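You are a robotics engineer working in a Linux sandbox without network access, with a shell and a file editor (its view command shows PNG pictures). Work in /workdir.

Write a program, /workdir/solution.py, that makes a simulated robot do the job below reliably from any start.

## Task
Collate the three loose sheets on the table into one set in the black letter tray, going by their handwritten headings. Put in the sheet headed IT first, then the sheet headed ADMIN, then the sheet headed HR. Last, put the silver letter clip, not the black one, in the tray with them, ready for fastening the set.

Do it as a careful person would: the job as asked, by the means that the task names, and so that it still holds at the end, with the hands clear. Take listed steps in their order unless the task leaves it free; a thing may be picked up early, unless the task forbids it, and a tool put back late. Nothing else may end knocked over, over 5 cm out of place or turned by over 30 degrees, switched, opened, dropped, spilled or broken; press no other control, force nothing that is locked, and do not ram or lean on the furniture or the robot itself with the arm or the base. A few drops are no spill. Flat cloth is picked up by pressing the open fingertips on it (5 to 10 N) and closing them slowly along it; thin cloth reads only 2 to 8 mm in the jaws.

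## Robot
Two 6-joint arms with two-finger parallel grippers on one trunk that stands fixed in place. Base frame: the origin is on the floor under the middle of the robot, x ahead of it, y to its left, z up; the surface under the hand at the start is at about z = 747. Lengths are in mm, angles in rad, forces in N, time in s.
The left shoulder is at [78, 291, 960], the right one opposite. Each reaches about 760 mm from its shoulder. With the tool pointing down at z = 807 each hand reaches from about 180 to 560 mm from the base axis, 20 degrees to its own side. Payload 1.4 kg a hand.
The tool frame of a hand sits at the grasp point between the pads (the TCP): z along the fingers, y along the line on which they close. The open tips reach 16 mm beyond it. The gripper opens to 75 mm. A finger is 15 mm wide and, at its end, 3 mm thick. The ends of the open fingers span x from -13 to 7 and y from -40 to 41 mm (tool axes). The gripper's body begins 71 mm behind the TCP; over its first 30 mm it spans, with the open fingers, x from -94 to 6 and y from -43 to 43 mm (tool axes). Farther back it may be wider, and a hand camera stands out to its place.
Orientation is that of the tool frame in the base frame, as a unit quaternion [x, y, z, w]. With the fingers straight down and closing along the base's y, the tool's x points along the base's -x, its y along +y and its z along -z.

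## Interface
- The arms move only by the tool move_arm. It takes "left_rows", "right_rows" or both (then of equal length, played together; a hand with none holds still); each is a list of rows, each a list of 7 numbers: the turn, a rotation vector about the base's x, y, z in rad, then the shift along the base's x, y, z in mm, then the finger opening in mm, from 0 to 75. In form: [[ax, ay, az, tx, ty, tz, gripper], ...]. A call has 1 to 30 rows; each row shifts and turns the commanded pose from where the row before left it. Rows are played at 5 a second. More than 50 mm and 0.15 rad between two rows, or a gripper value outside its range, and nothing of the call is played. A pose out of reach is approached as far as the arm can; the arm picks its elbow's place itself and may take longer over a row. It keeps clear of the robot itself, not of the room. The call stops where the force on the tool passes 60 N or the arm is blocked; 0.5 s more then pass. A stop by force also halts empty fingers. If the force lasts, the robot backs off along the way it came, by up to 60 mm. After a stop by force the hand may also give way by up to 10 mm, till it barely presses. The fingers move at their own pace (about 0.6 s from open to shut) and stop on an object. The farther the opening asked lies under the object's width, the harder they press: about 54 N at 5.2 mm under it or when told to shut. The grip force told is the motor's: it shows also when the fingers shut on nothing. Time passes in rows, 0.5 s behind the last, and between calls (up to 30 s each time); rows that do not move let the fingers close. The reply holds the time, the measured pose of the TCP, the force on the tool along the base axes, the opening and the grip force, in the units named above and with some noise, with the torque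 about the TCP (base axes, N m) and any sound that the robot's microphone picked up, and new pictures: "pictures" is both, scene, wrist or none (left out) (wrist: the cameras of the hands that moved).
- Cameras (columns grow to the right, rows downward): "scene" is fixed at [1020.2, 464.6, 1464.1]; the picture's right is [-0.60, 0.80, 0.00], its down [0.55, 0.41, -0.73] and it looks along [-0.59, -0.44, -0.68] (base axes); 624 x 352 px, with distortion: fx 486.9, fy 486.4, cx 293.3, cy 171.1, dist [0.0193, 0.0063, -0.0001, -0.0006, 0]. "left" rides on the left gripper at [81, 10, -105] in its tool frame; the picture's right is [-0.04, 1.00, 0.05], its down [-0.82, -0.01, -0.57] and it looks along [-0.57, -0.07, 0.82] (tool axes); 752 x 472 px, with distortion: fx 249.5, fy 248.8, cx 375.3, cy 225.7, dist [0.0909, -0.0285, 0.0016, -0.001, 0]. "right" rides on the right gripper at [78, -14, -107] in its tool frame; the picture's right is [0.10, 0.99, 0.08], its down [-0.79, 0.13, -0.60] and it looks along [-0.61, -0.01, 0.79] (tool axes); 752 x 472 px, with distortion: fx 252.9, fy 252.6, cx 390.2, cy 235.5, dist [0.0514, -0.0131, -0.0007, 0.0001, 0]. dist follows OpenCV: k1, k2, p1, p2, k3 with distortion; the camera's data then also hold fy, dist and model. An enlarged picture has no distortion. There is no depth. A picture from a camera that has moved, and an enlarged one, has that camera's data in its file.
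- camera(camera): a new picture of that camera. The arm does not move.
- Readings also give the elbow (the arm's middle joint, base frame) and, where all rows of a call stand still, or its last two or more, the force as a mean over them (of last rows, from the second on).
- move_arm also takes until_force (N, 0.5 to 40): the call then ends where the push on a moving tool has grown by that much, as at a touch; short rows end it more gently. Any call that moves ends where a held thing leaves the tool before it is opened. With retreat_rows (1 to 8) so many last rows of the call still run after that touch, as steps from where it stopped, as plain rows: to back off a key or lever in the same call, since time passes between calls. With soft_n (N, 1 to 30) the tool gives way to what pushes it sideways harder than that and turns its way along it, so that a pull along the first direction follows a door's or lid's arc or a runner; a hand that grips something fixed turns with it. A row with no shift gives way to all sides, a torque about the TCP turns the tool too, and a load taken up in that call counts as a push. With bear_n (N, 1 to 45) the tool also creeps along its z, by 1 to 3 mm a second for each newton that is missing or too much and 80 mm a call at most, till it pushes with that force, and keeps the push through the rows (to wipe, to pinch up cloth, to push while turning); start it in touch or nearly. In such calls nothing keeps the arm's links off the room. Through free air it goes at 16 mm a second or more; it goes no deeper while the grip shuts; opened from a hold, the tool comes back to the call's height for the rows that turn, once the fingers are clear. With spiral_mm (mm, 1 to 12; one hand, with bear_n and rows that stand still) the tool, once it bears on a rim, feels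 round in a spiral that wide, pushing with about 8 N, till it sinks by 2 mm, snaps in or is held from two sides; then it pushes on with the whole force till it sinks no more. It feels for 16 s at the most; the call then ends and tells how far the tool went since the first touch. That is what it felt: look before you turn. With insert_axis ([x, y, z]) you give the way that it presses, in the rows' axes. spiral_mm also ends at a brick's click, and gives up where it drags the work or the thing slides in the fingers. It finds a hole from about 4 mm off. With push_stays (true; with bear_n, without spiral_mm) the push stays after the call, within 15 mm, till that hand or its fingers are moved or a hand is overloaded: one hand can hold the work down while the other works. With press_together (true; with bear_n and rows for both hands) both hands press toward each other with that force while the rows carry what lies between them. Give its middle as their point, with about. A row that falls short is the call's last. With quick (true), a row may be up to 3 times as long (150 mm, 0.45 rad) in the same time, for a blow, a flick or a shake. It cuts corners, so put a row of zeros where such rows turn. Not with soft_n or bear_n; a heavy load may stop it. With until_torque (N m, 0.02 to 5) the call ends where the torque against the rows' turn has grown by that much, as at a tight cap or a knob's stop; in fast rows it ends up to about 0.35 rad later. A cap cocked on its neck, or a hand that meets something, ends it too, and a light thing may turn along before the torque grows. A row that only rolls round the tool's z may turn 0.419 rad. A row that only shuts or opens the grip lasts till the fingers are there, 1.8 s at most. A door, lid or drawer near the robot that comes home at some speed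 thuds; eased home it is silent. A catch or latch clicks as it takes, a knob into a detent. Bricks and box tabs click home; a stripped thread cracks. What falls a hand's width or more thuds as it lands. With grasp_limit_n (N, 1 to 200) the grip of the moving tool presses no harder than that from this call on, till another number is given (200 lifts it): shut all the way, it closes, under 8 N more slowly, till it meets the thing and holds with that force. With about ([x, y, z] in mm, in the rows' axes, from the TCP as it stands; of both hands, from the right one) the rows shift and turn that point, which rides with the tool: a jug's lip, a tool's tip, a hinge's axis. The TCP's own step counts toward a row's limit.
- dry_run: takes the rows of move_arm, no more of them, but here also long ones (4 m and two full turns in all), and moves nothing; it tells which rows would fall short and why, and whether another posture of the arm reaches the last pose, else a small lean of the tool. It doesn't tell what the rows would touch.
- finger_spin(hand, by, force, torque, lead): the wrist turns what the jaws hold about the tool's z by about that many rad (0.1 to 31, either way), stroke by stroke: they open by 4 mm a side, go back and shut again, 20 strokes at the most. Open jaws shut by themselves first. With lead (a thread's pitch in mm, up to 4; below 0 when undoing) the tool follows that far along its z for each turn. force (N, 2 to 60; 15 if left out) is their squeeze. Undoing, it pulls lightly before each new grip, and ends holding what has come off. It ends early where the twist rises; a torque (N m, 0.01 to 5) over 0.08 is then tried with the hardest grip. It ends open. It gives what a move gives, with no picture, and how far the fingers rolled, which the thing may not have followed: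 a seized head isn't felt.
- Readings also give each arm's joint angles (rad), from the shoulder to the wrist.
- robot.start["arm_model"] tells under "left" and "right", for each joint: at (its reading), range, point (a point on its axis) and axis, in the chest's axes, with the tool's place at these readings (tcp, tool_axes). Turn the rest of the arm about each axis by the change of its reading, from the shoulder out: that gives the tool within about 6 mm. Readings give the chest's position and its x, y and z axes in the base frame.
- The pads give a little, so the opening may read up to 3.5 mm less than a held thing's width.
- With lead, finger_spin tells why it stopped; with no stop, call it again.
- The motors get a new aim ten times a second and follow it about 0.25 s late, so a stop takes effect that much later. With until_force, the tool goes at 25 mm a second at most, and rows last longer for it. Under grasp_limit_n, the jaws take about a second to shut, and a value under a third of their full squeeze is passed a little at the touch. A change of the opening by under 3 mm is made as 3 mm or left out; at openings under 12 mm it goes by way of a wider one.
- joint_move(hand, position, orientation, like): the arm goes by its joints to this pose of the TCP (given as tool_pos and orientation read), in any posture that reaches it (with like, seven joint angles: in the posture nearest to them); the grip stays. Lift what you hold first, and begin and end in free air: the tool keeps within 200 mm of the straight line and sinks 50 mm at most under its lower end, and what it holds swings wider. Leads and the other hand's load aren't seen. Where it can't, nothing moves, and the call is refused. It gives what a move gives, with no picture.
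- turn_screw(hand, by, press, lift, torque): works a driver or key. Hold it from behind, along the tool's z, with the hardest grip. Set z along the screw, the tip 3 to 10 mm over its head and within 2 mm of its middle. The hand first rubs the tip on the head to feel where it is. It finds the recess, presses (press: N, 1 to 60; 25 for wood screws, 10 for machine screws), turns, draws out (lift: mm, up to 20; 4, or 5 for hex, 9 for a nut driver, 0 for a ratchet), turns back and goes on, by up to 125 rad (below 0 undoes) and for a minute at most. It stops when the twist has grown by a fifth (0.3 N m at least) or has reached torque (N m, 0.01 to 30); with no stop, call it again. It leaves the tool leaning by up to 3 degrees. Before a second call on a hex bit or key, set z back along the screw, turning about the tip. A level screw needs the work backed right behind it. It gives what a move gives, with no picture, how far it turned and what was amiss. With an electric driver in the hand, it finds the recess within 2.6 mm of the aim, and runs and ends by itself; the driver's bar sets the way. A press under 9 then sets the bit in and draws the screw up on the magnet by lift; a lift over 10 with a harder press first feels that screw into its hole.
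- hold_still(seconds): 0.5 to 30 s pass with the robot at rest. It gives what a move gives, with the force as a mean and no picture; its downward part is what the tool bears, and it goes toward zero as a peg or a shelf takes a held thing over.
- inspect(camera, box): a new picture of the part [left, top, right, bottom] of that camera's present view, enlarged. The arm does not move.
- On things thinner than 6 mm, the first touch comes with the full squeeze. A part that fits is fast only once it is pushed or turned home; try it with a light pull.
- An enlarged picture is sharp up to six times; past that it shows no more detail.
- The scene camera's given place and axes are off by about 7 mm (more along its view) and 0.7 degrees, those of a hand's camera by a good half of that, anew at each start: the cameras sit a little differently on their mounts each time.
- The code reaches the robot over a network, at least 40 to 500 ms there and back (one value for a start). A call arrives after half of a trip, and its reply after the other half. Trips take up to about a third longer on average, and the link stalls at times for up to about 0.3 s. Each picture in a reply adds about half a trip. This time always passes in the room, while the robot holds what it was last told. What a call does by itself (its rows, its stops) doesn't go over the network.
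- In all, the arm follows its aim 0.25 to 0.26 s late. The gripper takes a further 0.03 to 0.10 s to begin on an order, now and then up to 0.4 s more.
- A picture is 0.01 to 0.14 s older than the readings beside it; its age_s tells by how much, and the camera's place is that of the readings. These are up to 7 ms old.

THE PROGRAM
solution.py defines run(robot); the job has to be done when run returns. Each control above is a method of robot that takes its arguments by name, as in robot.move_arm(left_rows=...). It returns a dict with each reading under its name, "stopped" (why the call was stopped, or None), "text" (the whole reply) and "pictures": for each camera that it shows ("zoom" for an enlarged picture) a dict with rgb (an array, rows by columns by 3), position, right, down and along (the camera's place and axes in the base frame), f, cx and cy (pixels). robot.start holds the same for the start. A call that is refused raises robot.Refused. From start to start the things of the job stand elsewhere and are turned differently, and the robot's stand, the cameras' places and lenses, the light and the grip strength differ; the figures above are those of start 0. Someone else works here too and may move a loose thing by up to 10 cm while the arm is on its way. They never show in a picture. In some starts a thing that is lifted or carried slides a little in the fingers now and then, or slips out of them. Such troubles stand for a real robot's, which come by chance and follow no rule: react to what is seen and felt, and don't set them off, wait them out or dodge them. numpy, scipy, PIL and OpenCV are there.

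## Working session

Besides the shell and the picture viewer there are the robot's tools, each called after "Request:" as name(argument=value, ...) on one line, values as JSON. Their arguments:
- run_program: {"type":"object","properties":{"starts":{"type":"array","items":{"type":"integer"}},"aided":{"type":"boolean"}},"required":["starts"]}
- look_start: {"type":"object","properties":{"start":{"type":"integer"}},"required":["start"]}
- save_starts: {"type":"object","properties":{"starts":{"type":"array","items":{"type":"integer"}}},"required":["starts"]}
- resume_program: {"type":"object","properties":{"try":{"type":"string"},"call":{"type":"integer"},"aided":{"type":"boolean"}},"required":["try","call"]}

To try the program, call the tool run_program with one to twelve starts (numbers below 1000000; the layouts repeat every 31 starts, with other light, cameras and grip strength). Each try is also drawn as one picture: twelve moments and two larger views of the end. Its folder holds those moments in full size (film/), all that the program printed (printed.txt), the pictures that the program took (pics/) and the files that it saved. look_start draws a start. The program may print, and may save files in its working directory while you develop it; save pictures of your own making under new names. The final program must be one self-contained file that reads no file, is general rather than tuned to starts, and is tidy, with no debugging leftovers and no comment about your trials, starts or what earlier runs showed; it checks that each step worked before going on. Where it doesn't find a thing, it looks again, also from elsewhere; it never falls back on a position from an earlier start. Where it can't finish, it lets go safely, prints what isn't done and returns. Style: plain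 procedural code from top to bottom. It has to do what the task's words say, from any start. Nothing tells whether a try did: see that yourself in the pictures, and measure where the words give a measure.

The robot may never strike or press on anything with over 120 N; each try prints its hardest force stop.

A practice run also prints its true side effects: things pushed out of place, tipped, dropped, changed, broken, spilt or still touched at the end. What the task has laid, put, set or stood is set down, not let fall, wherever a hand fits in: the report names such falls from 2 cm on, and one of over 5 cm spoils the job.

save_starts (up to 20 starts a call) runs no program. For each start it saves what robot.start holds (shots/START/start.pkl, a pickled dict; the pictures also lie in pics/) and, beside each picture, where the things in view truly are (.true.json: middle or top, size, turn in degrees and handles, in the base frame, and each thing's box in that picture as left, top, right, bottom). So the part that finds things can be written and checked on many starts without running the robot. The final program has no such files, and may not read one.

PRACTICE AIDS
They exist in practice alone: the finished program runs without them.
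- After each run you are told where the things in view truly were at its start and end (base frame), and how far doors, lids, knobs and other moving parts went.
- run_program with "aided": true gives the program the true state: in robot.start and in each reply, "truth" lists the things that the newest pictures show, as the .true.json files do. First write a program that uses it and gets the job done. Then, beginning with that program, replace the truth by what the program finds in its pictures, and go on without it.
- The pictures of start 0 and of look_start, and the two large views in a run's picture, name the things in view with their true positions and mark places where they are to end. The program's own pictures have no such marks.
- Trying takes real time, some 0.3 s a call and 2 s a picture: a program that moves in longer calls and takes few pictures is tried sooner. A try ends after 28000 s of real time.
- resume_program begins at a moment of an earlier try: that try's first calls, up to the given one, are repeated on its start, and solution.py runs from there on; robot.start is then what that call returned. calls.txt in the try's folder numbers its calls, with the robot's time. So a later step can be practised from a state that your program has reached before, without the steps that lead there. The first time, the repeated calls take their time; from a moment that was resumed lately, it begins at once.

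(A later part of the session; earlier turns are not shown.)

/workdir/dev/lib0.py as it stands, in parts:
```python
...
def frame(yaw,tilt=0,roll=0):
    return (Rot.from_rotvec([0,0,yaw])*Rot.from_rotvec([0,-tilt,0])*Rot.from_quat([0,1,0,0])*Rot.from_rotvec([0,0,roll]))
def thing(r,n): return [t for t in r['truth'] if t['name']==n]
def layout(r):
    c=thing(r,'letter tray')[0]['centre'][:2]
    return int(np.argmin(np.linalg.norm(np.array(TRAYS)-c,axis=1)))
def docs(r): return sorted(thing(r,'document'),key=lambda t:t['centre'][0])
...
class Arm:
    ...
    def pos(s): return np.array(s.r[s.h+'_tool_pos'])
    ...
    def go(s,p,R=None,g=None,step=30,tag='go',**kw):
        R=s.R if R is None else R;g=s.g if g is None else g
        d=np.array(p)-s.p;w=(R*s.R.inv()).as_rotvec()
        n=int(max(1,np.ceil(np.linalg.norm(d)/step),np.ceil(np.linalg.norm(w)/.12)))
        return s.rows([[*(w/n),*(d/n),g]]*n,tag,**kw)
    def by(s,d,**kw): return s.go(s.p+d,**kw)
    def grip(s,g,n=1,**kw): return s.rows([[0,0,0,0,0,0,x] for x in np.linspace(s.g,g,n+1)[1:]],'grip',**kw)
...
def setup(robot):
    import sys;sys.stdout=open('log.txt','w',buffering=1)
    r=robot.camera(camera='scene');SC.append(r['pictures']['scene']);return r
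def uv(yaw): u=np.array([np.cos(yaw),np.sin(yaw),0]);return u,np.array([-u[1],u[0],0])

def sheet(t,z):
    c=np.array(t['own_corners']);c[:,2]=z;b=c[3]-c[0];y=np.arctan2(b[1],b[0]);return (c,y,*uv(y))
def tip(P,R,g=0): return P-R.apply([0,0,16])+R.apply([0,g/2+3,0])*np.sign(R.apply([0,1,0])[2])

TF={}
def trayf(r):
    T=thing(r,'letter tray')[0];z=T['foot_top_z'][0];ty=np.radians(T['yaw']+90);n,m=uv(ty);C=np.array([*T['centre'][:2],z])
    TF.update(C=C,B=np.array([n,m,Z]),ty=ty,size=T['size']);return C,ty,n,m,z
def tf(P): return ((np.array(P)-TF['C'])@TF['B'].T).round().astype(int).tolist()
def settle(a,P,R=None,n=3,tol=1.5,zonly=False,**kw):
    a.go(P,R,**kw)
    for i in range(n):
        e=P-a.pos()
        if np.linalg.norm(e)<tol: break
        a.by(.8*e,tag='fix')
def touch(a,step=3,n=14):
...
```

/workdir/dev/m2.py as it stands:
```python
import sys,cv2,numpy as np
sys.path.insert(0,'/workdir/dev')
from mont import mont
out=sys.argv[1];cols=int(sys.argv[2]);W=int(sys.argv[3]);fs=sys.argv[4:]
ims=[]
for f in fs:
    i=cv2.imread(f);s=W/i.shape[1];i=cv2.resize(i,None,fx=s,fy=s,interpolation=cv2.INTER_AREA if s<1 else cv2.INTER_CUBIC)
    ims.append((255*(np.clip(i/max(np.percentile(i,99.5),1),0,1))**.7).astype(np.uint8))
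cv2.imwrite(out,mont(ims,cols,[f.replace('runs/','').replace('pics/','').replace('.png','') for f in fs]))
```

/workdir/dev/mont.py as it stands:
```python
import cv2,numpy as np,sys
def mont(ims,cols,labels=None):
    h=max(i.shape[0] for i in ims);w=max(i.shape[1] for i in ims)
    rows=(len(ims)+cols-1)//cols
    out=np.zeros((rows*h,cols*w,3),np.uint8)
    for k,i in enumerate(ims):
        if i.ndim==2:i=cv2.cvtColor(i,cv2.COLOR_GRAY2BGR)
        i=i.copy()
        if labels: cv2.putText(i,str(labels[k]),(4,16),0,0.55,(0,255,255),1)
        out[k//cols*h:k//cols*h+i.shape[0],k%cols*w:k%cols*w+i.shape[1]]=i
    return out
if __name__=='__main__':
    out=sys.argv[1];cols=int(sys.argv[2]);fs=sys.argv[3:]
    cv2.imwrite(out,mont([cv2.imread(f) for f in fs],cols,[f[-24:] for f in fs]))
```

View /workdir/v/a.png

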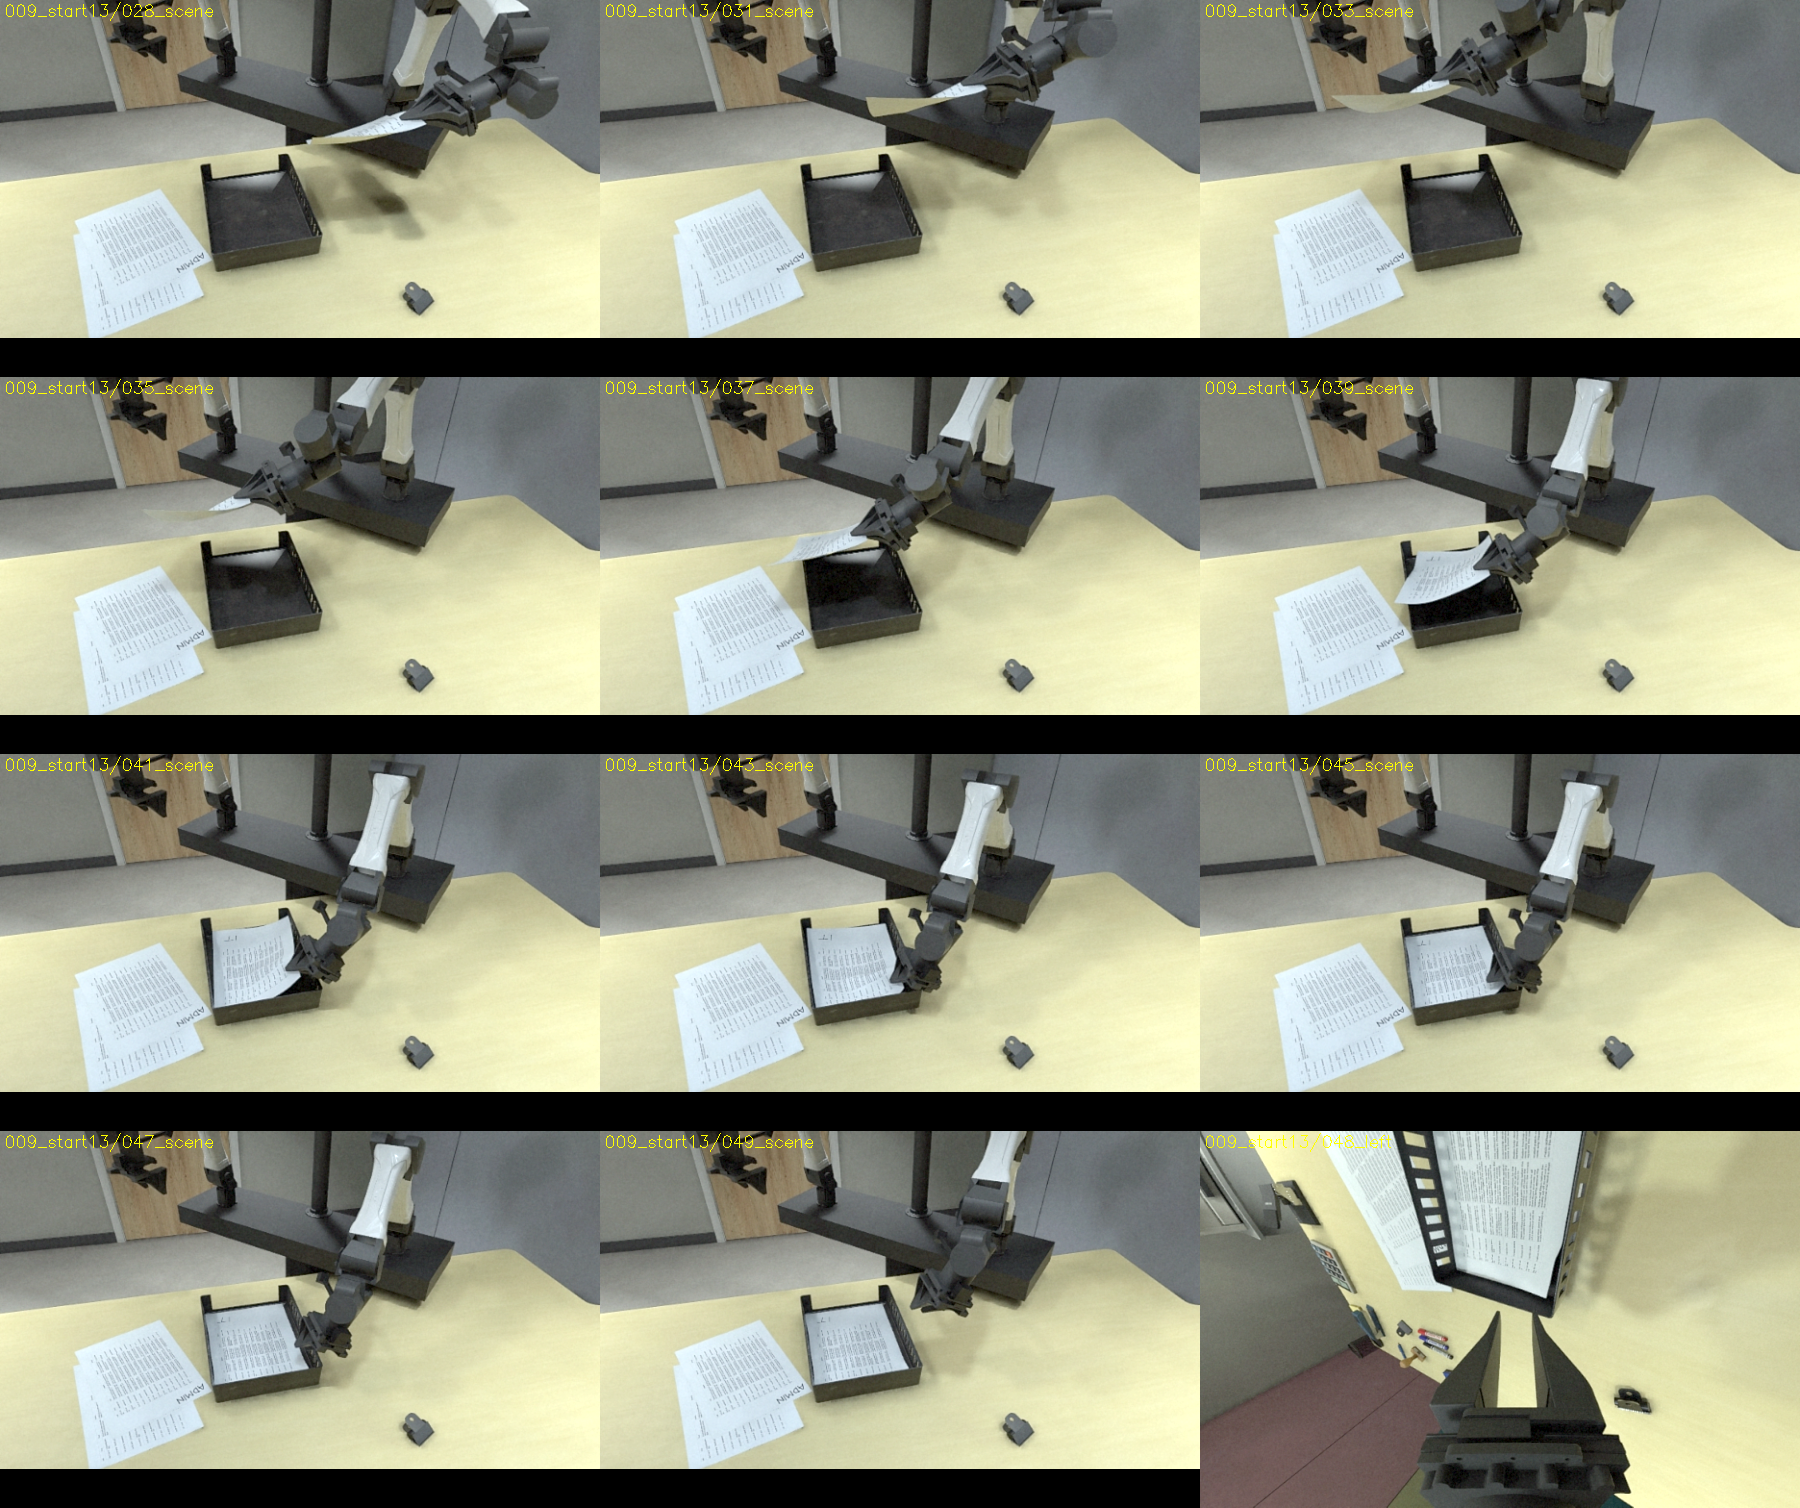

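```bash
cd /workdir
cat >> dev/lib0.py <<'EOF'
def dragsim(c,y,P,D):
    r0=Rot.from_rotvec([0,0,-y]).apply(P-c)
    for i in range(10):
        r=Rot.from_rotvec([0,0,y]).apply(r0);y+=np.cross(r,D/10)[2]/(98**2+r@r)
    return P+D-Rot.from_rotvec([0,0,y]).apply(r0),y
EOF
cat dev/lib0.py - > solution.py <<'EOF'
def run(robot):
  r=setup(robot);k=layout(r);C,ty,n,m,z=trayf(r)
  a=Arm(robot,'right');l=Arm(robot,'left');l.go([300,400,1000],frame(.3))
  def look(tag):
        r=robot.camera(camera='scene');C0=TF['C'];trayf(r)
        if np.linalg.norm(C0-TF['C'])>2: print('## TRAY MOVED',TF['C']-C0)
        D=[d for d in thing(r,'document') if tf(d['centre'])[1]<150]
        print('##',tag,tf(a.pos()),*[str(tf(d['own_corners'])).replace(' ','') for d in D])
        return D
  for it in(0,1):
    a.go([430,-280,960],frame(.3,.4,.7),0)
    for stroke in range(3):
        D=[d for d in look('before') if tf(d['centre'])[1]<-150];d=min(D,key=lambda d:tf(d['centre'])[0])
        c,y,u,v=sheet(d,z);E=(c[0]+c[1])/2;over=-282-(E-C)@n;print('## over',over,np.degrees(y-ty))
        if over>42: break
        best=None
        for aa in(30,50,80,100):
          for b in range(-80,81,10):
            P=E+u*aa+v*b
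            if np.hypot(P[0]-60,P[1]+300)>700: continue
            L=min((P-C)@n+282-25,52-over)
            for j in range(2):
                c2,y2=dragsim(c.mean(0),y,P,-n*L);o2=-282-(c2-uv(y2)[0]*148.5-C)@n;L=min((P-C)@n+282-25,L+52-o2)
            cost=abs(y2-ty)*200+abs(o2-52)*(1 if over>-60 or k in(3,25) else 0)+abs(b)*.1+aa*.2
            if best is None or cost<best[0]: best=cost,P,L,aa,b,np.degrees(y2-ty),o2
        _,P,L=best[:3];print('## plan',np.array(best[2:]))
        az=np.arctan2(P[1]+300,P[0]-60);R=frame(az+.3,.75,1.57);Q=tip(P,R)
        a.go(Q+Z*90,R,0);a.go(Q+Z*8);z0=touch(a,4);a.by(Z*(z0-a.p[2]-16))
        a.go(a.p-n*(L+5),step=10);a.by(Z*25+n*4,step=5);a.by(Z*80,pictures='wrist')
    R=frame(y,1.15,1.57)
    a.go(E-u*60+Z*100,R,40);settle(a,tip(E-u*25-Z*20,R,40));settle(a,tip(E+u*28-Z*18,R,40),step=10);a.grip(40,pictures='wrist')
    a.go(a.p+Z*1,g=0);a.grip(0,2);look('gripped')
    G=a.pos()-c.mean(0);gn,gm=G@u,G@v;print('## grip in sheet',gn,gm)
    a.by(Z*120+u*20,step=20);a.by(Z*140+u*100,step=20);look('lift')
    C,ty=TF['C'],TF['ty'];n,m=uv(ty)
    def at(dn,dm,h,t,dy=0,**kw): a.go(TF['C']+TF['B'][0]*dn+TF['B'][1]*dm+Z*h,frame(TF['ty']+dy,t,1.57),step=15,**kw);look('at')
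    t=1.3 if k in(0,3) else 1.1
    at(-100,-290,370,t);at(30,0,370,t);at(30,0,290,t,pictures='wrist');at(-20,0,235,t);at(-80,0,170,t);at(-130,0,100,1.2);at(-150,0,40,1.15,pictures='wrist');at(gn,gm,25,1.15,pictures='wrist')
    a.grip(16,2);a.by(-n*50+Z*22,step=10);a.by(Z*100-n*10,pictures='wrist');look('end');a.by(Z*100)
EOF
```

```text
(no output)
```

Request:
run_program(starts=[0,3,25,13], aided=true)

```text
start 0: the program crashed; ended at 122 s after 99 calls; force stops 0; side effects: hr is still touched; picture: runs/010_start0/film.png
truly, at the start (base frame, mm): document middle [304.0, 268.0, 748.0], its own corners [[125.0, 301.0, 749.0], [213.0, 110.0, 750.0], [483.0, 235.0, 747.0], [394.0, 425.0, 753.0]], 100% lying open; tray top [503.0, 83.0, 751.0], turned -49.0 degrees; document middle [695.0, -108.0, 748.0], its own corners [[533.0, -191.0, 749.0], [718.0, -288.0, 747.0], [857.0, -26.0, 748.0], [671.0, 72.0, 747.0]], 100% lying open; document middle [754.0, -70.0, 748.0], its own corners [[582.0, -131.0, 747.0], [754.0, -252.0, 749.0], [925.0, -9.0, 750.0], [754.0, 112.0, 751.0]], 100% lying open; letter clip middle [537.0, 353.0, 755.0], turned 109.0 degrees; letter tray middle [503.0, 83.0, 777.0], turned -49.0 degrees; silver clip jaw middle [544.0, 355.0, 760.0], turned to -0.0 degrees (shut 0.0, open 30.0)
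truly, at the end (base frame, mm): document middle [304.0, 268.0, 748.0], its own corners [[125.0, 301.0, 749.0], [213.0, 110.0, 750.0], [483.0, 235.0, 747.0], [394.0, 425.0, 753.0]], 100% lying open; tray top [501.0, 82.0, 751.0], turned -49.0 degrees; document middle [504.0, 74.0, 752.0], its own corners [[323.0, 57.0, 755.0], [460.0, -102.0, 760.0], [685.0, 92.0, 751.0], [548.0, 251.0, 751.0]], 100% lying open; document middle [663.0, -179.0, 1019.0], its own corners [[528.0, -140.0, 1120.0], [664.0, -298.0, 1134.0], [775.0, -246.0, 898.0], [627.0, -102.0, 864.0]], 38% lying open; letter clip middle [537.0, 353.0, 755.0], turned 109.0 degrees; silver clip jaw middle [544.0, 355.0, 760.0], turned to -0.0 degrees (shut 0.0, open 30.0)
truly, parts that move: silver clip jaw turns from 0 (shut) to 30 (open) degrees: -0 at the start, -0 to -0 on the way, -0 at the end; punch lever turns from 0 (shut) to 30 (open) degrees: -0 at the start, -0 to -0 on the way, -0 at the end
Traceback (most recent call last):
  File "solution.py", line 109, in run
    at(-100,-290,370,t);at(30,0,370,t);at(30,0,290,t,pictures='wrist');at(-20,0,235,t);at(-80,0,170,t);at(-130,0,100,1.2);at(-150,0,40,1.15,pictures='wrist');at(gn,gm,25,1.15,pictures='wrist')
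    ~~^^^^^^^^^^^^^^^^^
  File "solution.py", line 107, in at
    def at(dn,dm,h,t,dy=0,**kw): a.go(TF['C']+TF['B'][0]*dn+TF['B'][1]*dm+Z*h,frame(TF['ty']+dy,t,1.57),step=15,**kw);look('at')
                                                                                                                      ~~~~^^^^^^
  File "solution.py", line 76, in look
    r=robot.camera(camera='scene');C0=TF['C'];trayf(r)
                                              ~~~~~^^^
  File "solution.py", line 50, in trayf
    T=thing(r,'letter tray')[0];z=T['foot_top_z'][0];ty=np.radians(T['yaw']+90);n,m=uv(ty);C=np.array([*T['centre'][:2],z])
      ~~~~~~~~~~~~~~~~~~~~~~^^^
IndexError: list index out of range

start 3: the program crashed; ended at 54 s after 35 calls; force stops 0; side effects: admin is still touched; picture: runs/010_start3/film.png
truly, at the start (base frame, mm): document middle [303.0, 236.0, 758.0], its own corners [[123.0, 261.0, 759.0], [219.0, 74.0, 759.0], [483.0, 210.0, 757.0], [386.0, 397.0, 763.0]], 100% lying open; tray top [509.0, 59.0, 761.0], turned -47.0 degrees; document middle [707.0, -120.0, 758.0], its own corners [[549.0, -210.0, 759.0], [739.0, -299.0, 757.0], [865.0, -31.0, 758.0], [676.0, 59.0, 761.0]], 100% lying open; document middle [766.0, -83.0, 757.0], its own corners [[598.0, -151.0, 757.0], [774.0, -265.0, 759.0], [935.0, -16.0, 760.0], [759.0, 98.0, 761.0]], 100% lying open; letter clip middle [514.0, 383.0, 765.0], turned 63.0 degrees; silver clip jaw middle [520.0, 379.0, 770.0], turned to -0.0 degrees (shut 0.0, open 30.0); letter tray middle [509.0, 59.0, 788.0], turned -47.0 degrees
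truly, at the end (base frame, mm): document middle [303.0, 236.0, 758.0], its own corners [[123.0, 261.0, 759.0], [219.0, 74.0, 759.0], [483.0, 210.0, 757.0], [386.0, 397.0, 763.0]], 100% lying open; tray top [525.0, 50.0, 761.0], turned -42.0 degrees; document middle [668.0, -179.0, 1020.0], its own corners [[552.0, -152.0, 1149.0], [688.0, -310.0, 1134.0], [767.0, -219.0, 875.0], [621.0, -69.0, 886.0]], 44% lying open; document middle [612.0, -230.0, 757.0], its own corners [[443.0, -297.0, 758.0], [620.0, -412.0, 759.0], [781.0, -163.0, 760.0], [605.0, -48.0, 761.0]], 100% lying open; letter clip middle [514.0, 383.0, 765.0], turned 63.0 degrees; silver clip jaw middle [520.0, 379.0, 770.0], turned to -0.0 degrees (shut 0.0, open 30.0)
truly, parts that move: silver clip jaw turns from 0 (shut) to 30 (open) degrees: -0 at the start, -0 to -0 on the way, -0 at the end; punch pins slides from 0 (shut) to 8 (open) mm: -0 at the start, -0 to -0 on the way, -0 at the end; punch lever turns from 0 (shut) to 30 (open) degrees: -0 at the start, -0 to -0 on the way, -0 at the end
Traceback (most recent call last):
  File "solution.py", line 109, in run
    at(-100,-290,370,t);at(30,0,370,t);at(30,0,290,t,pictures='wrist');at(-20,0,235,t);at(-80,0,170,t);at(-130,0,100,1.2);at(-150,0,40,1.15,pictures='wrist');at(gn,gm,25,1.15,pictures='wrist')
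    ~~^^^^^^^^^^^^^^^^^
  File "solution.py", line 107, in at
    def at(dn,dm,h,t,dy=0,**kw): a.go(TF['C']+TF['B'][0]*dn+TF['B'][1]*dm+Z*h,frame(TF['ty']+dy,t,1.57),step=15,**kw);look('at')
                                                                                                                      ~~~~^^^^^^
  File "solution.py", line 76, in look
    r=robot.camera(camera='scene');C0=TF['C'];trayf(r)
                                              ~~~~~^^^
  File "solution.py", line 50, in trayf
    T=thing(r,'letter tray')[0];z=T['foot_top_z'][0];ty=np.radians(T['yaw']+90);n,m=uv(ty);C=np.array([*T['centre'][:2],z])
      ~~~~~~~~~~~~~~~~~~~~~~^^^
IndexError: list index out of range

start 25: the program crashed; ended at 37 s after 29 calls; force stops 0; side effects: admin is still touched; picture: runs/010_start25/film.png
truly, at the start (base frame, mm): document middle [323.0, 259.0, 744.0], its own corners [[146.0, 300.0, 745.0], [225.0, 106.0, 746.0], [500.0, 219.0, 748.0], [420.0, 413.0, 749.0]], 100% lying open; tray top [516.0, 66.0, 747.0], turned -51.0 degrees; document middle [704.0, -128.0, 744.0], its own corners [[542.0, -210.0, 745.0], [727.0, -309.0, 743.0], [866.0, -47.0, 744.0], [681.0, 52.0, 749.0]], 100% lying open; document middle [761.0, -97.0, 744.0], its own corners [[587.0, -151.0, 743.0], [754.0, -278.0, 745.0], [934.0, -43.0, 747.0], [768.0, 85.0, 747.0]], 100% lying open; letter clip middle [506.0, 444.0, 751.0], turned 59.0 degrees; letter tray middle [516.0, 66.0, 778.0], turned -51.0 degrees; silver clip jaw middle [512.0, 440.0, 756.0], turned to -0.0 degrees (shut 0.0, open 30.0)
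truly, at the end (base frame, mm): document middle [323.0, 259.0, 744.0], its own corners [[146.0, 300.0, 745.0], [225.0, 106.0, 746.0], [500.0, 219.0, 748.0], [420.0, 413.0, 749.0]], 100% lying open; tray top [516.0, 66.0, 747.0], turned -51.0 degrees; document middle [693.0, -167.0, 1030.0], its own corners [[543.0, -149.0, 1127.0], [672.0, -312.0, 1134.0], [846.0, -180.0, 935.0], [710.0, -23.0, 921.0]], 74% lying open; document middle [594.0, -227.0, 744.0], its own corners [[419.0, -274.0, 744.0], [580.0, -408.0, 745.0], [770.0, -180.0, 746.0], [609.0, -46.0, 747.0]], 100% lying open; letter clip middle [506.0, 444.0, 751.0], turned 59.0 degrees; silver clip jaw middle [512.0, 440.0, 756.0], turned to -0.0 degrees (shut 0.0, open 30.0)
truly, parts that move: silver clip jaw turns from 0 (shut) to 30 (open) degrees: -0 at the start, -0 to -0 on the way, -0 at the end; punch lever turns from 0 (shut) to 30 (open) degrees: -0 at the start, -0 to -0 on the way, -0 at the end; clear key slides from 0 (shut) to 2 (open) mm: -0 at the start, -0 to -0 on the way, -0 at the end; one key slides from 0 (shut) to 2 (open) mm: -0 at the start, -0 to -0 on the way, -0 at the end; zero key slides from 0 (shut) to 2 (open) mm: -0 at the start, -0 to -0 on the way, -0 at the end
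Traceback (most recent call last):
  File "solution.py", line 109, in run
    at(-100,-290,370,t);at(30,0,370,t);at(30,0,290,t,pictures='wrist');at(-20,0,235,t);at(-80,0,170,t);at(-130,0,100,1.2);at(-150,0,40,1.15,pictures='wrist');at(gn,gm,25,1.15,pictures='wrist')
    ~~^^^^^^^^^^^^^^^^^
  File "solution.py", line 107, in at
    def at(dn,dm,h,t,dy=0,**kw): a.go(TF['C']+TF['B'][0]*dn+TF['B'][1]*dm+Z*h,frame(TF['ty']+dy,t,1.57),step=15,**kw);look('at')
                                                                                                                      ~~~~^^^^^^
  File "solution.py", line 76, in look
    r=robot.camera(camera='scene');C0=TF['C'];trayf(r)
                                              ~~~~~^^^
  File "solution.py", line 50, in trayf
    T=thing(r,'letter tray')[0];z=T['foot_top_z'][0];ty=np.radians(T['yaw']+90);n,m=uv(ty);C=np.array([*T['centre'][:2],z])
      ~~~~~~~~~~~~~~~~~~~~~~^^^
IndexError: list index out of range

start 13: the program ran to its end; ended at 151 s after 121 calls; force stops 0; side effects: none; picture: runs/010_start13/film.png
truly, at the start (base frame, mm): document middle [290.0, 302.0, 754.0], its own corners [[109.0, 319.0, 756.0], [213.0, 137.0, 756.0], [471.0, 284.0, 754.0], [367.0, 466.0, 760.0]], 100% lying open; tray top [504.0, 134.0, 758.0], turned -44.0 degrees; document middle [711.0, -40.0, 755.0], its own corners [[557.0, -137.0, 755.0], [751.0, -218.0, 754.0], [866.0, 56.0, 755.0], [672.0, 137.0, 754.0]], 100% lying open; document middle [767.0, 3.0, 754.0], its own corners [[602.0, -72.0, 754.0], [783.0, -178.0, 756.0], [933.0, 79.0, 757.0], [752.0, 184.0, 758.0]], 100% lying open; letter clip middle [536.0, 541.0, 762.0], turned 164.0 degrees; letter tray middle [504.0, 134.0, 784.0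], turned -44.0 degrees; silver clip jaw middle [538.0, 548.0, 767.0], turned to -0.0 degrees (shut 0.0, open 30.0)
truly, at the end (base frame, mm): document middle [290.0, 302.0, 754.0], its own corners [[109.0, 319.0, 756.0], [213.0, 137.0, 756.0], [471.0, 284.0, 754.0], [367.0, 466.0, 760.0]], 100% lying open; tray top [497.0, 128.0, 758.0], turned -45.0 degrees; document middle [500.0, 123.0, 758.0], its own corners [[321.0, 90.0, 759.0], [470.0, -56.0, 764.0], [679.0, 155.0, 758.0], [529.0, 302.0, 758.0]], 100% lying open; document middle [492.0, 115.0, 761.0], its own corners [[319.0, 88.0, 784.0], [465.0, -56.0, 793.0], [671.0, 145.0, 761.0], [523.0, 294.0, 761.0]], 100% lying open; letter clip middle [536.0, 541.0, 762.0], turned 164.0 degrees; letter tray middle [497.0, 128.0, 784.0], turned -45.0 degrees; silver clip jaw middle [538.0, 548.0, 767.0], turned to -0.0 degrees (shut 0.0, open 30.0)
truly, parts that move: silver clip jaw turns from 0 (shut) to 30 (open) degrees: -0 at the start, -0 to -0 on the way, -0 at the end; punch lever turns from 0 (shut) to 30 (open) degrees: -0 at the start, -0 to -0 on the way, -0 at the end
```

```bash
cd /workdir && grep -v '^r t \|^r fix' runs/010_start13/log.txt | cut -c1-170 | sed 's/dr \[[^]]*\]//' | head -62;  echo; grep -v '^r t \|^r fix' runs/010_start13/log.txt | cut -c1-170 | sed 's/dr \[[^]]*\]//' | tail -14; for s in 3; do echo == $s; grep -E '##' runs/010_start$s/log.txt; done
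```

```text
l go [ 300  400 1000] e [0.1 0.5 0.9]  F [3 2 0] w 75.0 0.1 
r go [ 430 -280  960] e [-2.6 -3.4  0.9]  F [-7  1 -2] w 0.0 41.7 
## before [-353, -235, 207] [[-158,-226,1],[-82,-422,0],[195,-315,1],[119,-119,0]] [[-80,-214,0],[-31,-417,2],[258,-347,3],[208,-144,4]]
## over -162.12440776335978 21.2318159954473
## plan [176.   30.  -30.    0.4   5.1]
r go [ 686 -166  858] e [-1.6 -4.8  5.6]  F [-16  -2   0] w 0.0 41.8 
r go [ 686 -166  776] e [ 4.2 -3.6 10.3]  F [-7  0  4] w 0.0 41.4 
r go [ 686 -166  759] e [ 6.6 -1.6 16.3]  F [ 8 -1  1] w 0.0 41.7 
r go [ 560 -296  759] e [14.1  4.6 12.9]  F [ 5 -1  0] w 0.0 41.0 
r go [ 563 -293  784] e [ 0.9  0.5 -3.3]  F [ 4 -1 -2] w 0.0 41.7 
r go [ 563 -293  864] e [-3.  1. -7.]  F [ 3 -1 -2] w 0.0 41.7 
## before [-268, -336, 103] [[-316,-211,1],[-258,-413,0],[27,-331,1],[-31,-129,0]] [[-80,-214,0],[-31,-417,2],[258,-347,3],[208,-144,4]]
## over 4.914276281774505 16.052513574799008
## plan [ 64.4  80.  -80.    1.1  47.9]
r go [ 629 -259  858] e [ 0.  -3.6  3.3]  F [-10   2   1] w 0.0 41.7 
r go [ 629 -259  776] e [ 4.7 -3.   8.4]  F [0 0 4] w 0.0 41.4 
r go [ 629 -259  758] e [ 7.7 -2.9 16. ]  F [-2 -1  4] w 0.0 42.0 
r go [ 581 -309  758] e [14.8  3.7 15.3]  F [5 0 0] w 0.0 41.1 
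r go [ 584 -306  783] e [-0.5  2.1 -4.6]  F [ 2  1 -2] w 0.0 41.5 
r go [ 584 -306  863] e [-1.3  3.  -8.4]  F [-1  0 -2] w 0.0 41.5 
## before [-260, -360, 100] [[-355,-189,-12],[-322,-395,-7],[-29,-348,1],[-63,-140,0]] [[-80,-214,0],[-31,-417,2],[258,-347,3],[208,-144,4]]
## over 56.55168011268262 9.451632943988699
r go [ 445 -362  854] e [2.1 2.3 2.9]  F [-3  6  1] w 40.1 0.2 
r go [ 462 -337  762] e [ 0.7 -3.2  4.2]  F [-4  1  4] w 40.1 0.1 
r go [ 492 -294  764] e [ 0.2 -2.1  4.1]  F [-3  0  3] w 40.1 0.0 
r grip [ 488 -291  757] e [ 3.8 -3.2  6.3]  F [-1  0  2] w 40.1 0.0 
r go [ 488 -291  758] e [ 2.6 -1.6  6.9]  F [-1 -1  1] w 1.5 54.2 
r grip [ 488 -291  758] e [ 2.6 -1.6  6.9]  F [-2  0  2] w 1.5 53.8 
## gripped [-316, -286, 11] [[-354,-186,14],[-324,-394,13],[-34,-354,1],[-62,-146,0]] [[-80,-214,0],[-31,-417,2],[258,-347,3],[208,-144,4]]
## grip in sheet -124.815715827384 2.3879033685895057
r go [ 499 -274  878] e [-2.8 -1.5 -4.5]  F [ 1  0 -4] w 1.5 54.0 
r go [ 556 -192 1018] e [-0.5 -2.3 -6.3]  F [-5  0 -4] w 1.5 54.1 
## lift [-200, -265, 258] [[-238,-167,266],[-208,-375,262],[-82,-366,15],[-132,-163,0]] [[-80,-214,1],[-31,-417,2],[258,-347,3],[208,-144,4]]
r go [ 643 -139 1124] e [-1.8  4.   2.7]  F [-5  1 -1] w 1.5 54.3 
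## at [-98, -286, 373] [[-129,-194,371],[-134,-404,372],[-11,-421,121],[-29,-213,102]] [[-80,-214,1],[-31,-417,2],[258,-347,3],[208,-144,4]]
r go [ 525  156 1124] e [-0.7 -3.2  6.6]  F [-11 -10  -7] w 1.5 53.8 
## at [27, -2, 377] [[7,99,372],[4,-111,380],[129,-134,129],[108,72,103]] [[-80,-214,1],[-31,-417,2],[258,-347,3],[208,-144,4]]
r go [ 525  156 1044] e [ 0.9 -1.3 -3.8]  F [7 7 2] w 1.5 53.8 
## at [30, -2, 286] [[9,99,280],[7,-110,288],[160,-126,65],[121,74,16]] [[-80,-214,1],[-31,-417,2],[258,-347,3],[208,-144,4]]
r go [490 120 989] e [ 0.9  0.3 -3.6]  F [8 7 0] w 1.5 53.9 
## at [-19, 0, 231] [[-39,102,229],[-43,-108,235],[149,-113,17],[123,93,4]] [[-80,-214,1],[-31,-417,2],[258,-347,3],[208,-144,4]]
r go [448  76 924] e [ 1.1  0.7 -2.9]  F [ 6  4 -3] w 1.5 53.6 
## at [-79, 0, 167] [[-99,101,167],[-104,-109,171],[136,-109,6],[120,100,4]] [[-80,-214,1],[-31,-417,2],[258,-347,3],[208,-144,4]]
r go [414  40 854] e [0.4 1.6 5. ]  F [2 0 4] w 1.5 53.9 
## at [-129, 1, 105] [[-150,101,102],[-155,-109,108],[120,-110,4],[113,99,4]] [[-80,-214,1],[-31,-417,2],[258,-347,3],[208,-144,4]]
r go [400  26 794] e [1.5 2.3 7.1]  F [ 0  2 -2] w 1.5 54.2 
## at [-147, 1, 47] [[-165,96,64],[-166,-103,70],[118,-112,5],[116,98,4]] [[-80,-214,1],[-31,-417,2],[258,-347,3],[208,-144,4]]
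r go [416  46 779] e [ 0.4 -1.1  7.6]  F [-3 -4  5] w 1.5 53.3 
## at [-125, 1, 33] [[-143,94,49],[-153,-111,34],[139,-114,27],[142,92,18]] [[-80,-214,1],[-31,-417,2],[258,-347,3],[208,-144,4]]
r grip [416  46 779] e [ 1.  -1.7  6.9]  F [-1 -1  3] w 16.0 0.1 
r go [381  10 801] e [-0.9 -1.6 -4. ]  F [ 1  2 -3] w 16.1 0.1 
r go [374   3 901] e [ 2.  -1.5  3. ]  F [ 0  1 -3] w 16.1 0.0 
## TRAY MOVED [-6. -4.  0.]
## end [-177, -5, 150] [[-151,97,11],[-149,-112,10],[148,-110,4],[146,100,4]] [[-69,-216,1],[-16,-419,2],[272,-344,3],[218,-141,4]]
r go [ 374    3 1001] e [-0.6 -4.6 -4.9]  F [-3  0 -4] w 16.1 0.1 
r go [ 430 -280  960] e [-0.2  0.8  2.8]  F [-7  0 -3] w 0.0 41.2 
## before [-338, -241, 209] [[-151,97,11],[-149,-112,10],[148,-110,4],[146,100,4]] [[-69,-216,1],[-16,-419,2],[272,-344,3],[218,-141,4]]
## over -226.63409454381033 13.632363015851462
## plan [233.1  30.  -10.    0.5   5. ]
r go [ 709 -109  858] e [-9.6 -2.6  5.9]  F [-6 -1  2] w 0.0 41.4 
r go [ 709 -109  776] e [-4.6 -8.6 16.8]  F [6 1 1] w 0.0 41.2 
r go [ 709 -109  766] e [-4.6 -6.9 14.9]  F [-5 -2  3] w 0.0 40.7 

r go [441  73 924] e [-7.  -2.9  2.5]  F [ 5  5 -2] w 1.5 54.1 
## at [-87, 3, 172] [[-151,97,11],[-149,-112,10],[148,-110,4],[146,100,4]] [[-131,87,119],[-113,-105,173],[104,-131,67],[68,59,4]]
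r go [406  38 854] e [-5.4 -3.8  9.2]  F [0 1 3] w 1.5 53.8 
## at [-136, 1, 109] [[-151,97,11],[-149,-112,10],[148,-110,4],[146,100,4]] [[-159,103,106],[-161,-107,115],[106,-112,8],[103,98,7]]
r go [392  24 794] e [-7.1 -3.3  9.3]  F [0 2 3] w 1.5 54.0 
## at [-157, 3, 49] [[-151,97,11],[-149,-112,10],[148,-110,4],[146,100,4]] [[-175,99,67],[-167,-96,76],[105,-112,7],[109,98,7]]
r go [413  40 779] e [-8.3 -5.4 11. ]  F [-4 -2  6] w 1.5 54.1 
## at [-133, -2, 36] [[-147,96,11],[-144,-113,10],[152,-110,4],[149,100,4]] [[-152,94,52],[-153,-111,47],[134,-112,8],[133,98,7]]
r grip [413  40 779] e [-8.4 -6.   9.4]  F [-1  0  2] w 16.1 0.0 
r go [378   4 801] e [-9.1 -6.9 -0.3]  F [ 1  1 -3] w 16.1 0.1 
r go [371  -3 901] e [-7.5 -6.2  2.4]  F [ 3  3 -4] w 16.1 0.0 
## TRAY MOVED [-1. -2.  0.]
## end [-191, -2, 149] [[-151,98,5],[-149,-111,10],[148,-110,4],[146,100,4]] [[-154,98,30],[-153,-107,39],[135,-111,7],[136,99,7]]
r go [ 371   -3 1001] e [-9.6 -7.1 -1.1]  F [ 0 -1 -2] w 16.1 0.1 
== 3
## before [-291, -193, 203] [[-154,-224,2],[-76,-419,0],[199,-309,1],[122,-114,4]] [[-78,-214,0],[-27,-418,2],[260,-345,3],[209,-142,4]]
## over -166.92626383899474 21.727115709171937
## plan [216.6  80.  -10.    1.9  52. ]
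## before [-262, -295, 92] [[-366,-225,-10],[-290,-420,-1],[-13,-312,1],[-91,-116,4]] [[-290,-216,0],[-240,-420,2],[48,-348,3],[-3,-144,4]]
## over 45.63964363029186 21.56164946010537
## gripped [-306, -316, 14] [[-367,-225,8],[-288,-419,18],[-14,-311,1],[-92,-116,4]] [[-292,-216,0],[-240,-420,2],[48,-348,3],[-3,-144,4]]
## grip in sheet -125.70258851078066 -1.7100414291339863
## lift [-197, -274, 266] [[-248,-181,286],[-182,-379,273],[-73,-320,11],[-122,-117,35]] [[-291,-215,1],[-240,-420,2],[48,-348,3],[-3,-144,4]]
```

```bash
cd /workdir && R=runs/010_start13/pics; python3 dev/m2.py v/a.png 3 640 $(ls $R/*right.png | sed -n '2,8p') $(ls $R/*right.png | tail -1) $(ls $R/*scene.png | tail -1)
```

```text
(no output)
```

View /workdir/v/a.png

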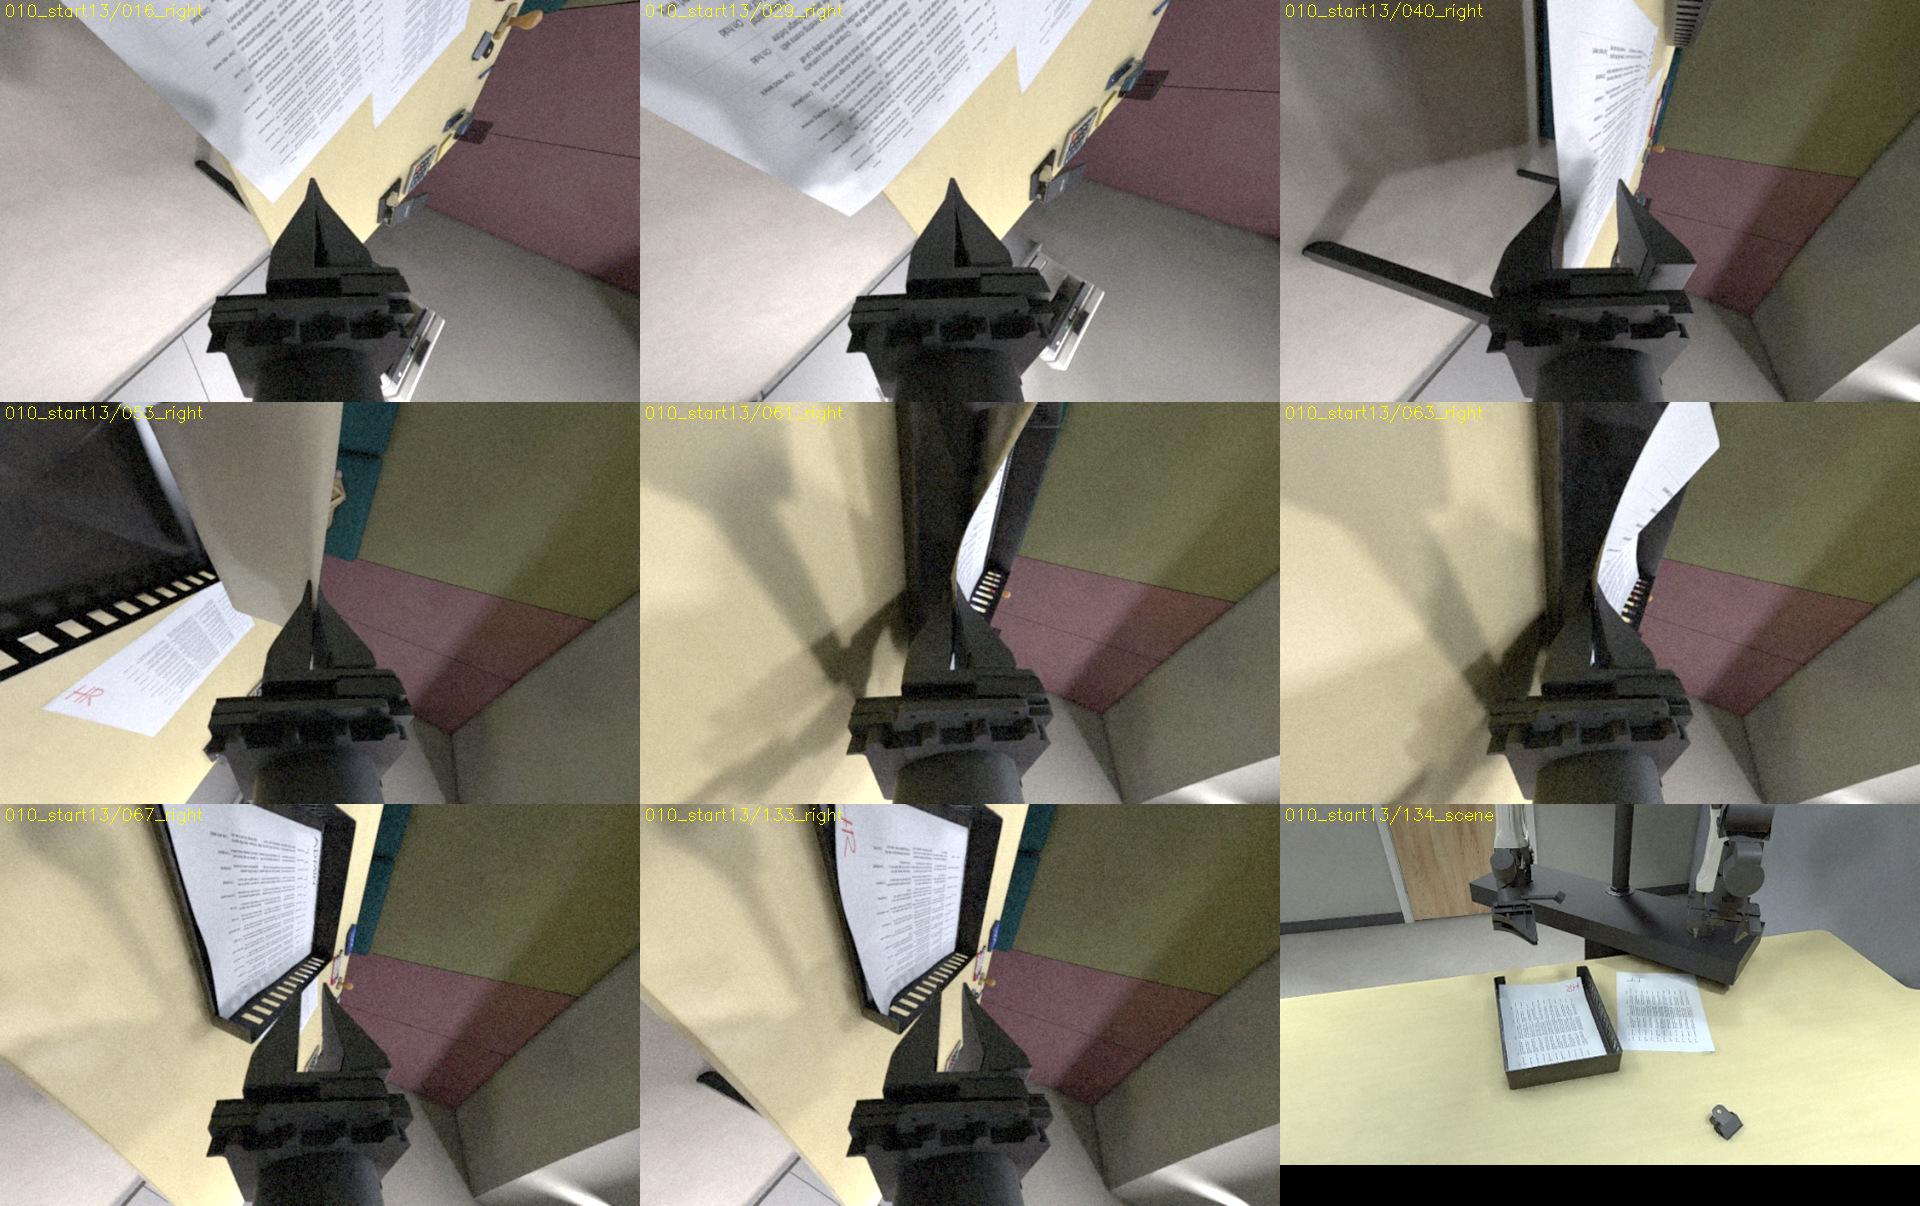

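```bash
cd /workdir
cat > /tmp/ik.py <<'EOF'
import sys;sys.path.insert(0,'dev')
from lib0 import *;from kin import *
for h,p,f in [('left',(330,280,1040),(0,.1)),('left',(330,200,1070),(0,.25)),('left',(350,250,1100),(0,.4)),('left',(400,400,1020),(.3,.15)),('left',(380,120,1080),(-.4,.35)),
 ('right',(520,-150,1100),(.3,.4)),('right',(480,-200,1100),(.3,.35)),('right',(420,-280,1060),(.2,.2)),('right',(370,-30,1080),(.7,.3)),('right',(470,-330,1050),(.8,.2))]:
    q,e,mg,_=ik(h,np.array(p),frame(*f));print(h,p,f,'%d %.2f'%(e,mg),np.round(q,2).tolist())
EOF
python3 /tmp/ik.py
cat dev/lib0.py - > solution.py <<'EOF'
def run(robot):
    import pickle
    r=setup(robot);k=layout(r);C,ty,n,m,z=trayf(r);out={'truth':robot.start['truth'],'model':robot.start['arm_model']}
    a=Arm(robot,'left');b=Arm(robot,'right')
    def shot(tag,arm):
        out[tag]=robot.camera(camera=arm if arm=='scene' else arm.h)
    out['start']=robot.start
    clip=[t for t in thing(robot.start,'letter clip') if t['centre'][0]<800][0];K=np.array(clip['centre'])
    b.go([380,-350,1020],frame(-.1,.2));a.go([330,280,1040],frame(0,.1));shot('L1',a)
    a.go([380,120,1080],frame(-.4,.35));shot('L2',a)
    a.go([400,400,1020],frame(.3,.15));shot('L3',a);shot('S','scene')
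    a.go(K+Z*130,frame(.2,0));shot('L4',a)
    c,y,u,v=sheet(docs(r)[0],z);E=c[3]-u*10;R=frame(y-1.57,1.05,-1.57)
    a.go(tip(E+v*25,R,30)+Z*80,R,30);shot('L5',a)
    a.go(C+n*100+m*90+Z*200,frame(ty-1.57,1.,-1.57),0);shot('L6',a)
    a.go([330,420,1000],frame(.4),75)
    b.go([370,-30,1080],frame(.7,.3));shot('R1',b)
    b.go([500,-170,1100],frame(.3,.4));shot('R2',b)
    b.go([420,-280,1060],frame(.2,.2));shot('R3',b)
    P=C-n*90-m*330;az=np.arctan2(P[1]+300,P[0]-60)
    b.go(P+Z*110,frame(az+.3,.75,1.57),0);shot('R4',b)
    b.go(C-n*360-m*300+Z*130,frame(ty,1.15,1.57),40);shot('R5',b)
    b.go(C-n*200-m*150+Z*220);b.go(C-n*170+Z*170,frame(ty,1.0,1.57),0);shot('R6',b)
    pickle.dump(out,open('data.pkl','wb'))
EOF
```

```text
left (330, 280, 1040) (0, 0.1) 0 0.06 [0.07, 0.1, 1.47, 1.47, 1.58, 0.07]
left (330, 200, 1070) (0, 0.25) 0 0.07 [0.35, 0.06, 1.38, 1.46, 1.66, 0.34]
left (350, 250, 1100) (0, 0.4) 0 0.13 [0.19, -0.01, 1.35, 1.41, 1.64, 0.17]
left (400, 400, 1020) (0.3, 0.15) 0 0.12 [-0.29, 0.37, 1.2, 1.41, 1.57, 0.01]
left (380, 120, 1080) (-0.4, 0.35) 0 0.11 [0.52, 0.3, 1.06, 1.43, 1.61, 0.11]
right (520, -150, 1100) (0.3, 0.4) 29 0.00 [0.32, 0.76, 0.34, 1.54, 1.58, 0.01]
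right (480, -200, 1100) (0.3, 0.35) 17 0.00 [0.23, 0.58, 0.61, 1.54, 1.55, -0.06]
right (420, -280, 1060) (0.2, 0.2) 1 0.00 [0.06, 0.4, 1.0, 1.54, 1.54, -0.14]
right (370, -30, 1080) (0.7, 0.3) 8 0.00 [0.72, 0.54, 0.73, 1.54, 1.58, 0.02]
right (470, -330, 1050) (0.8, 0.2) 16 0.00 [-0.05, 0.54, 0.87, 1.54, 1.42, -0.84]
```

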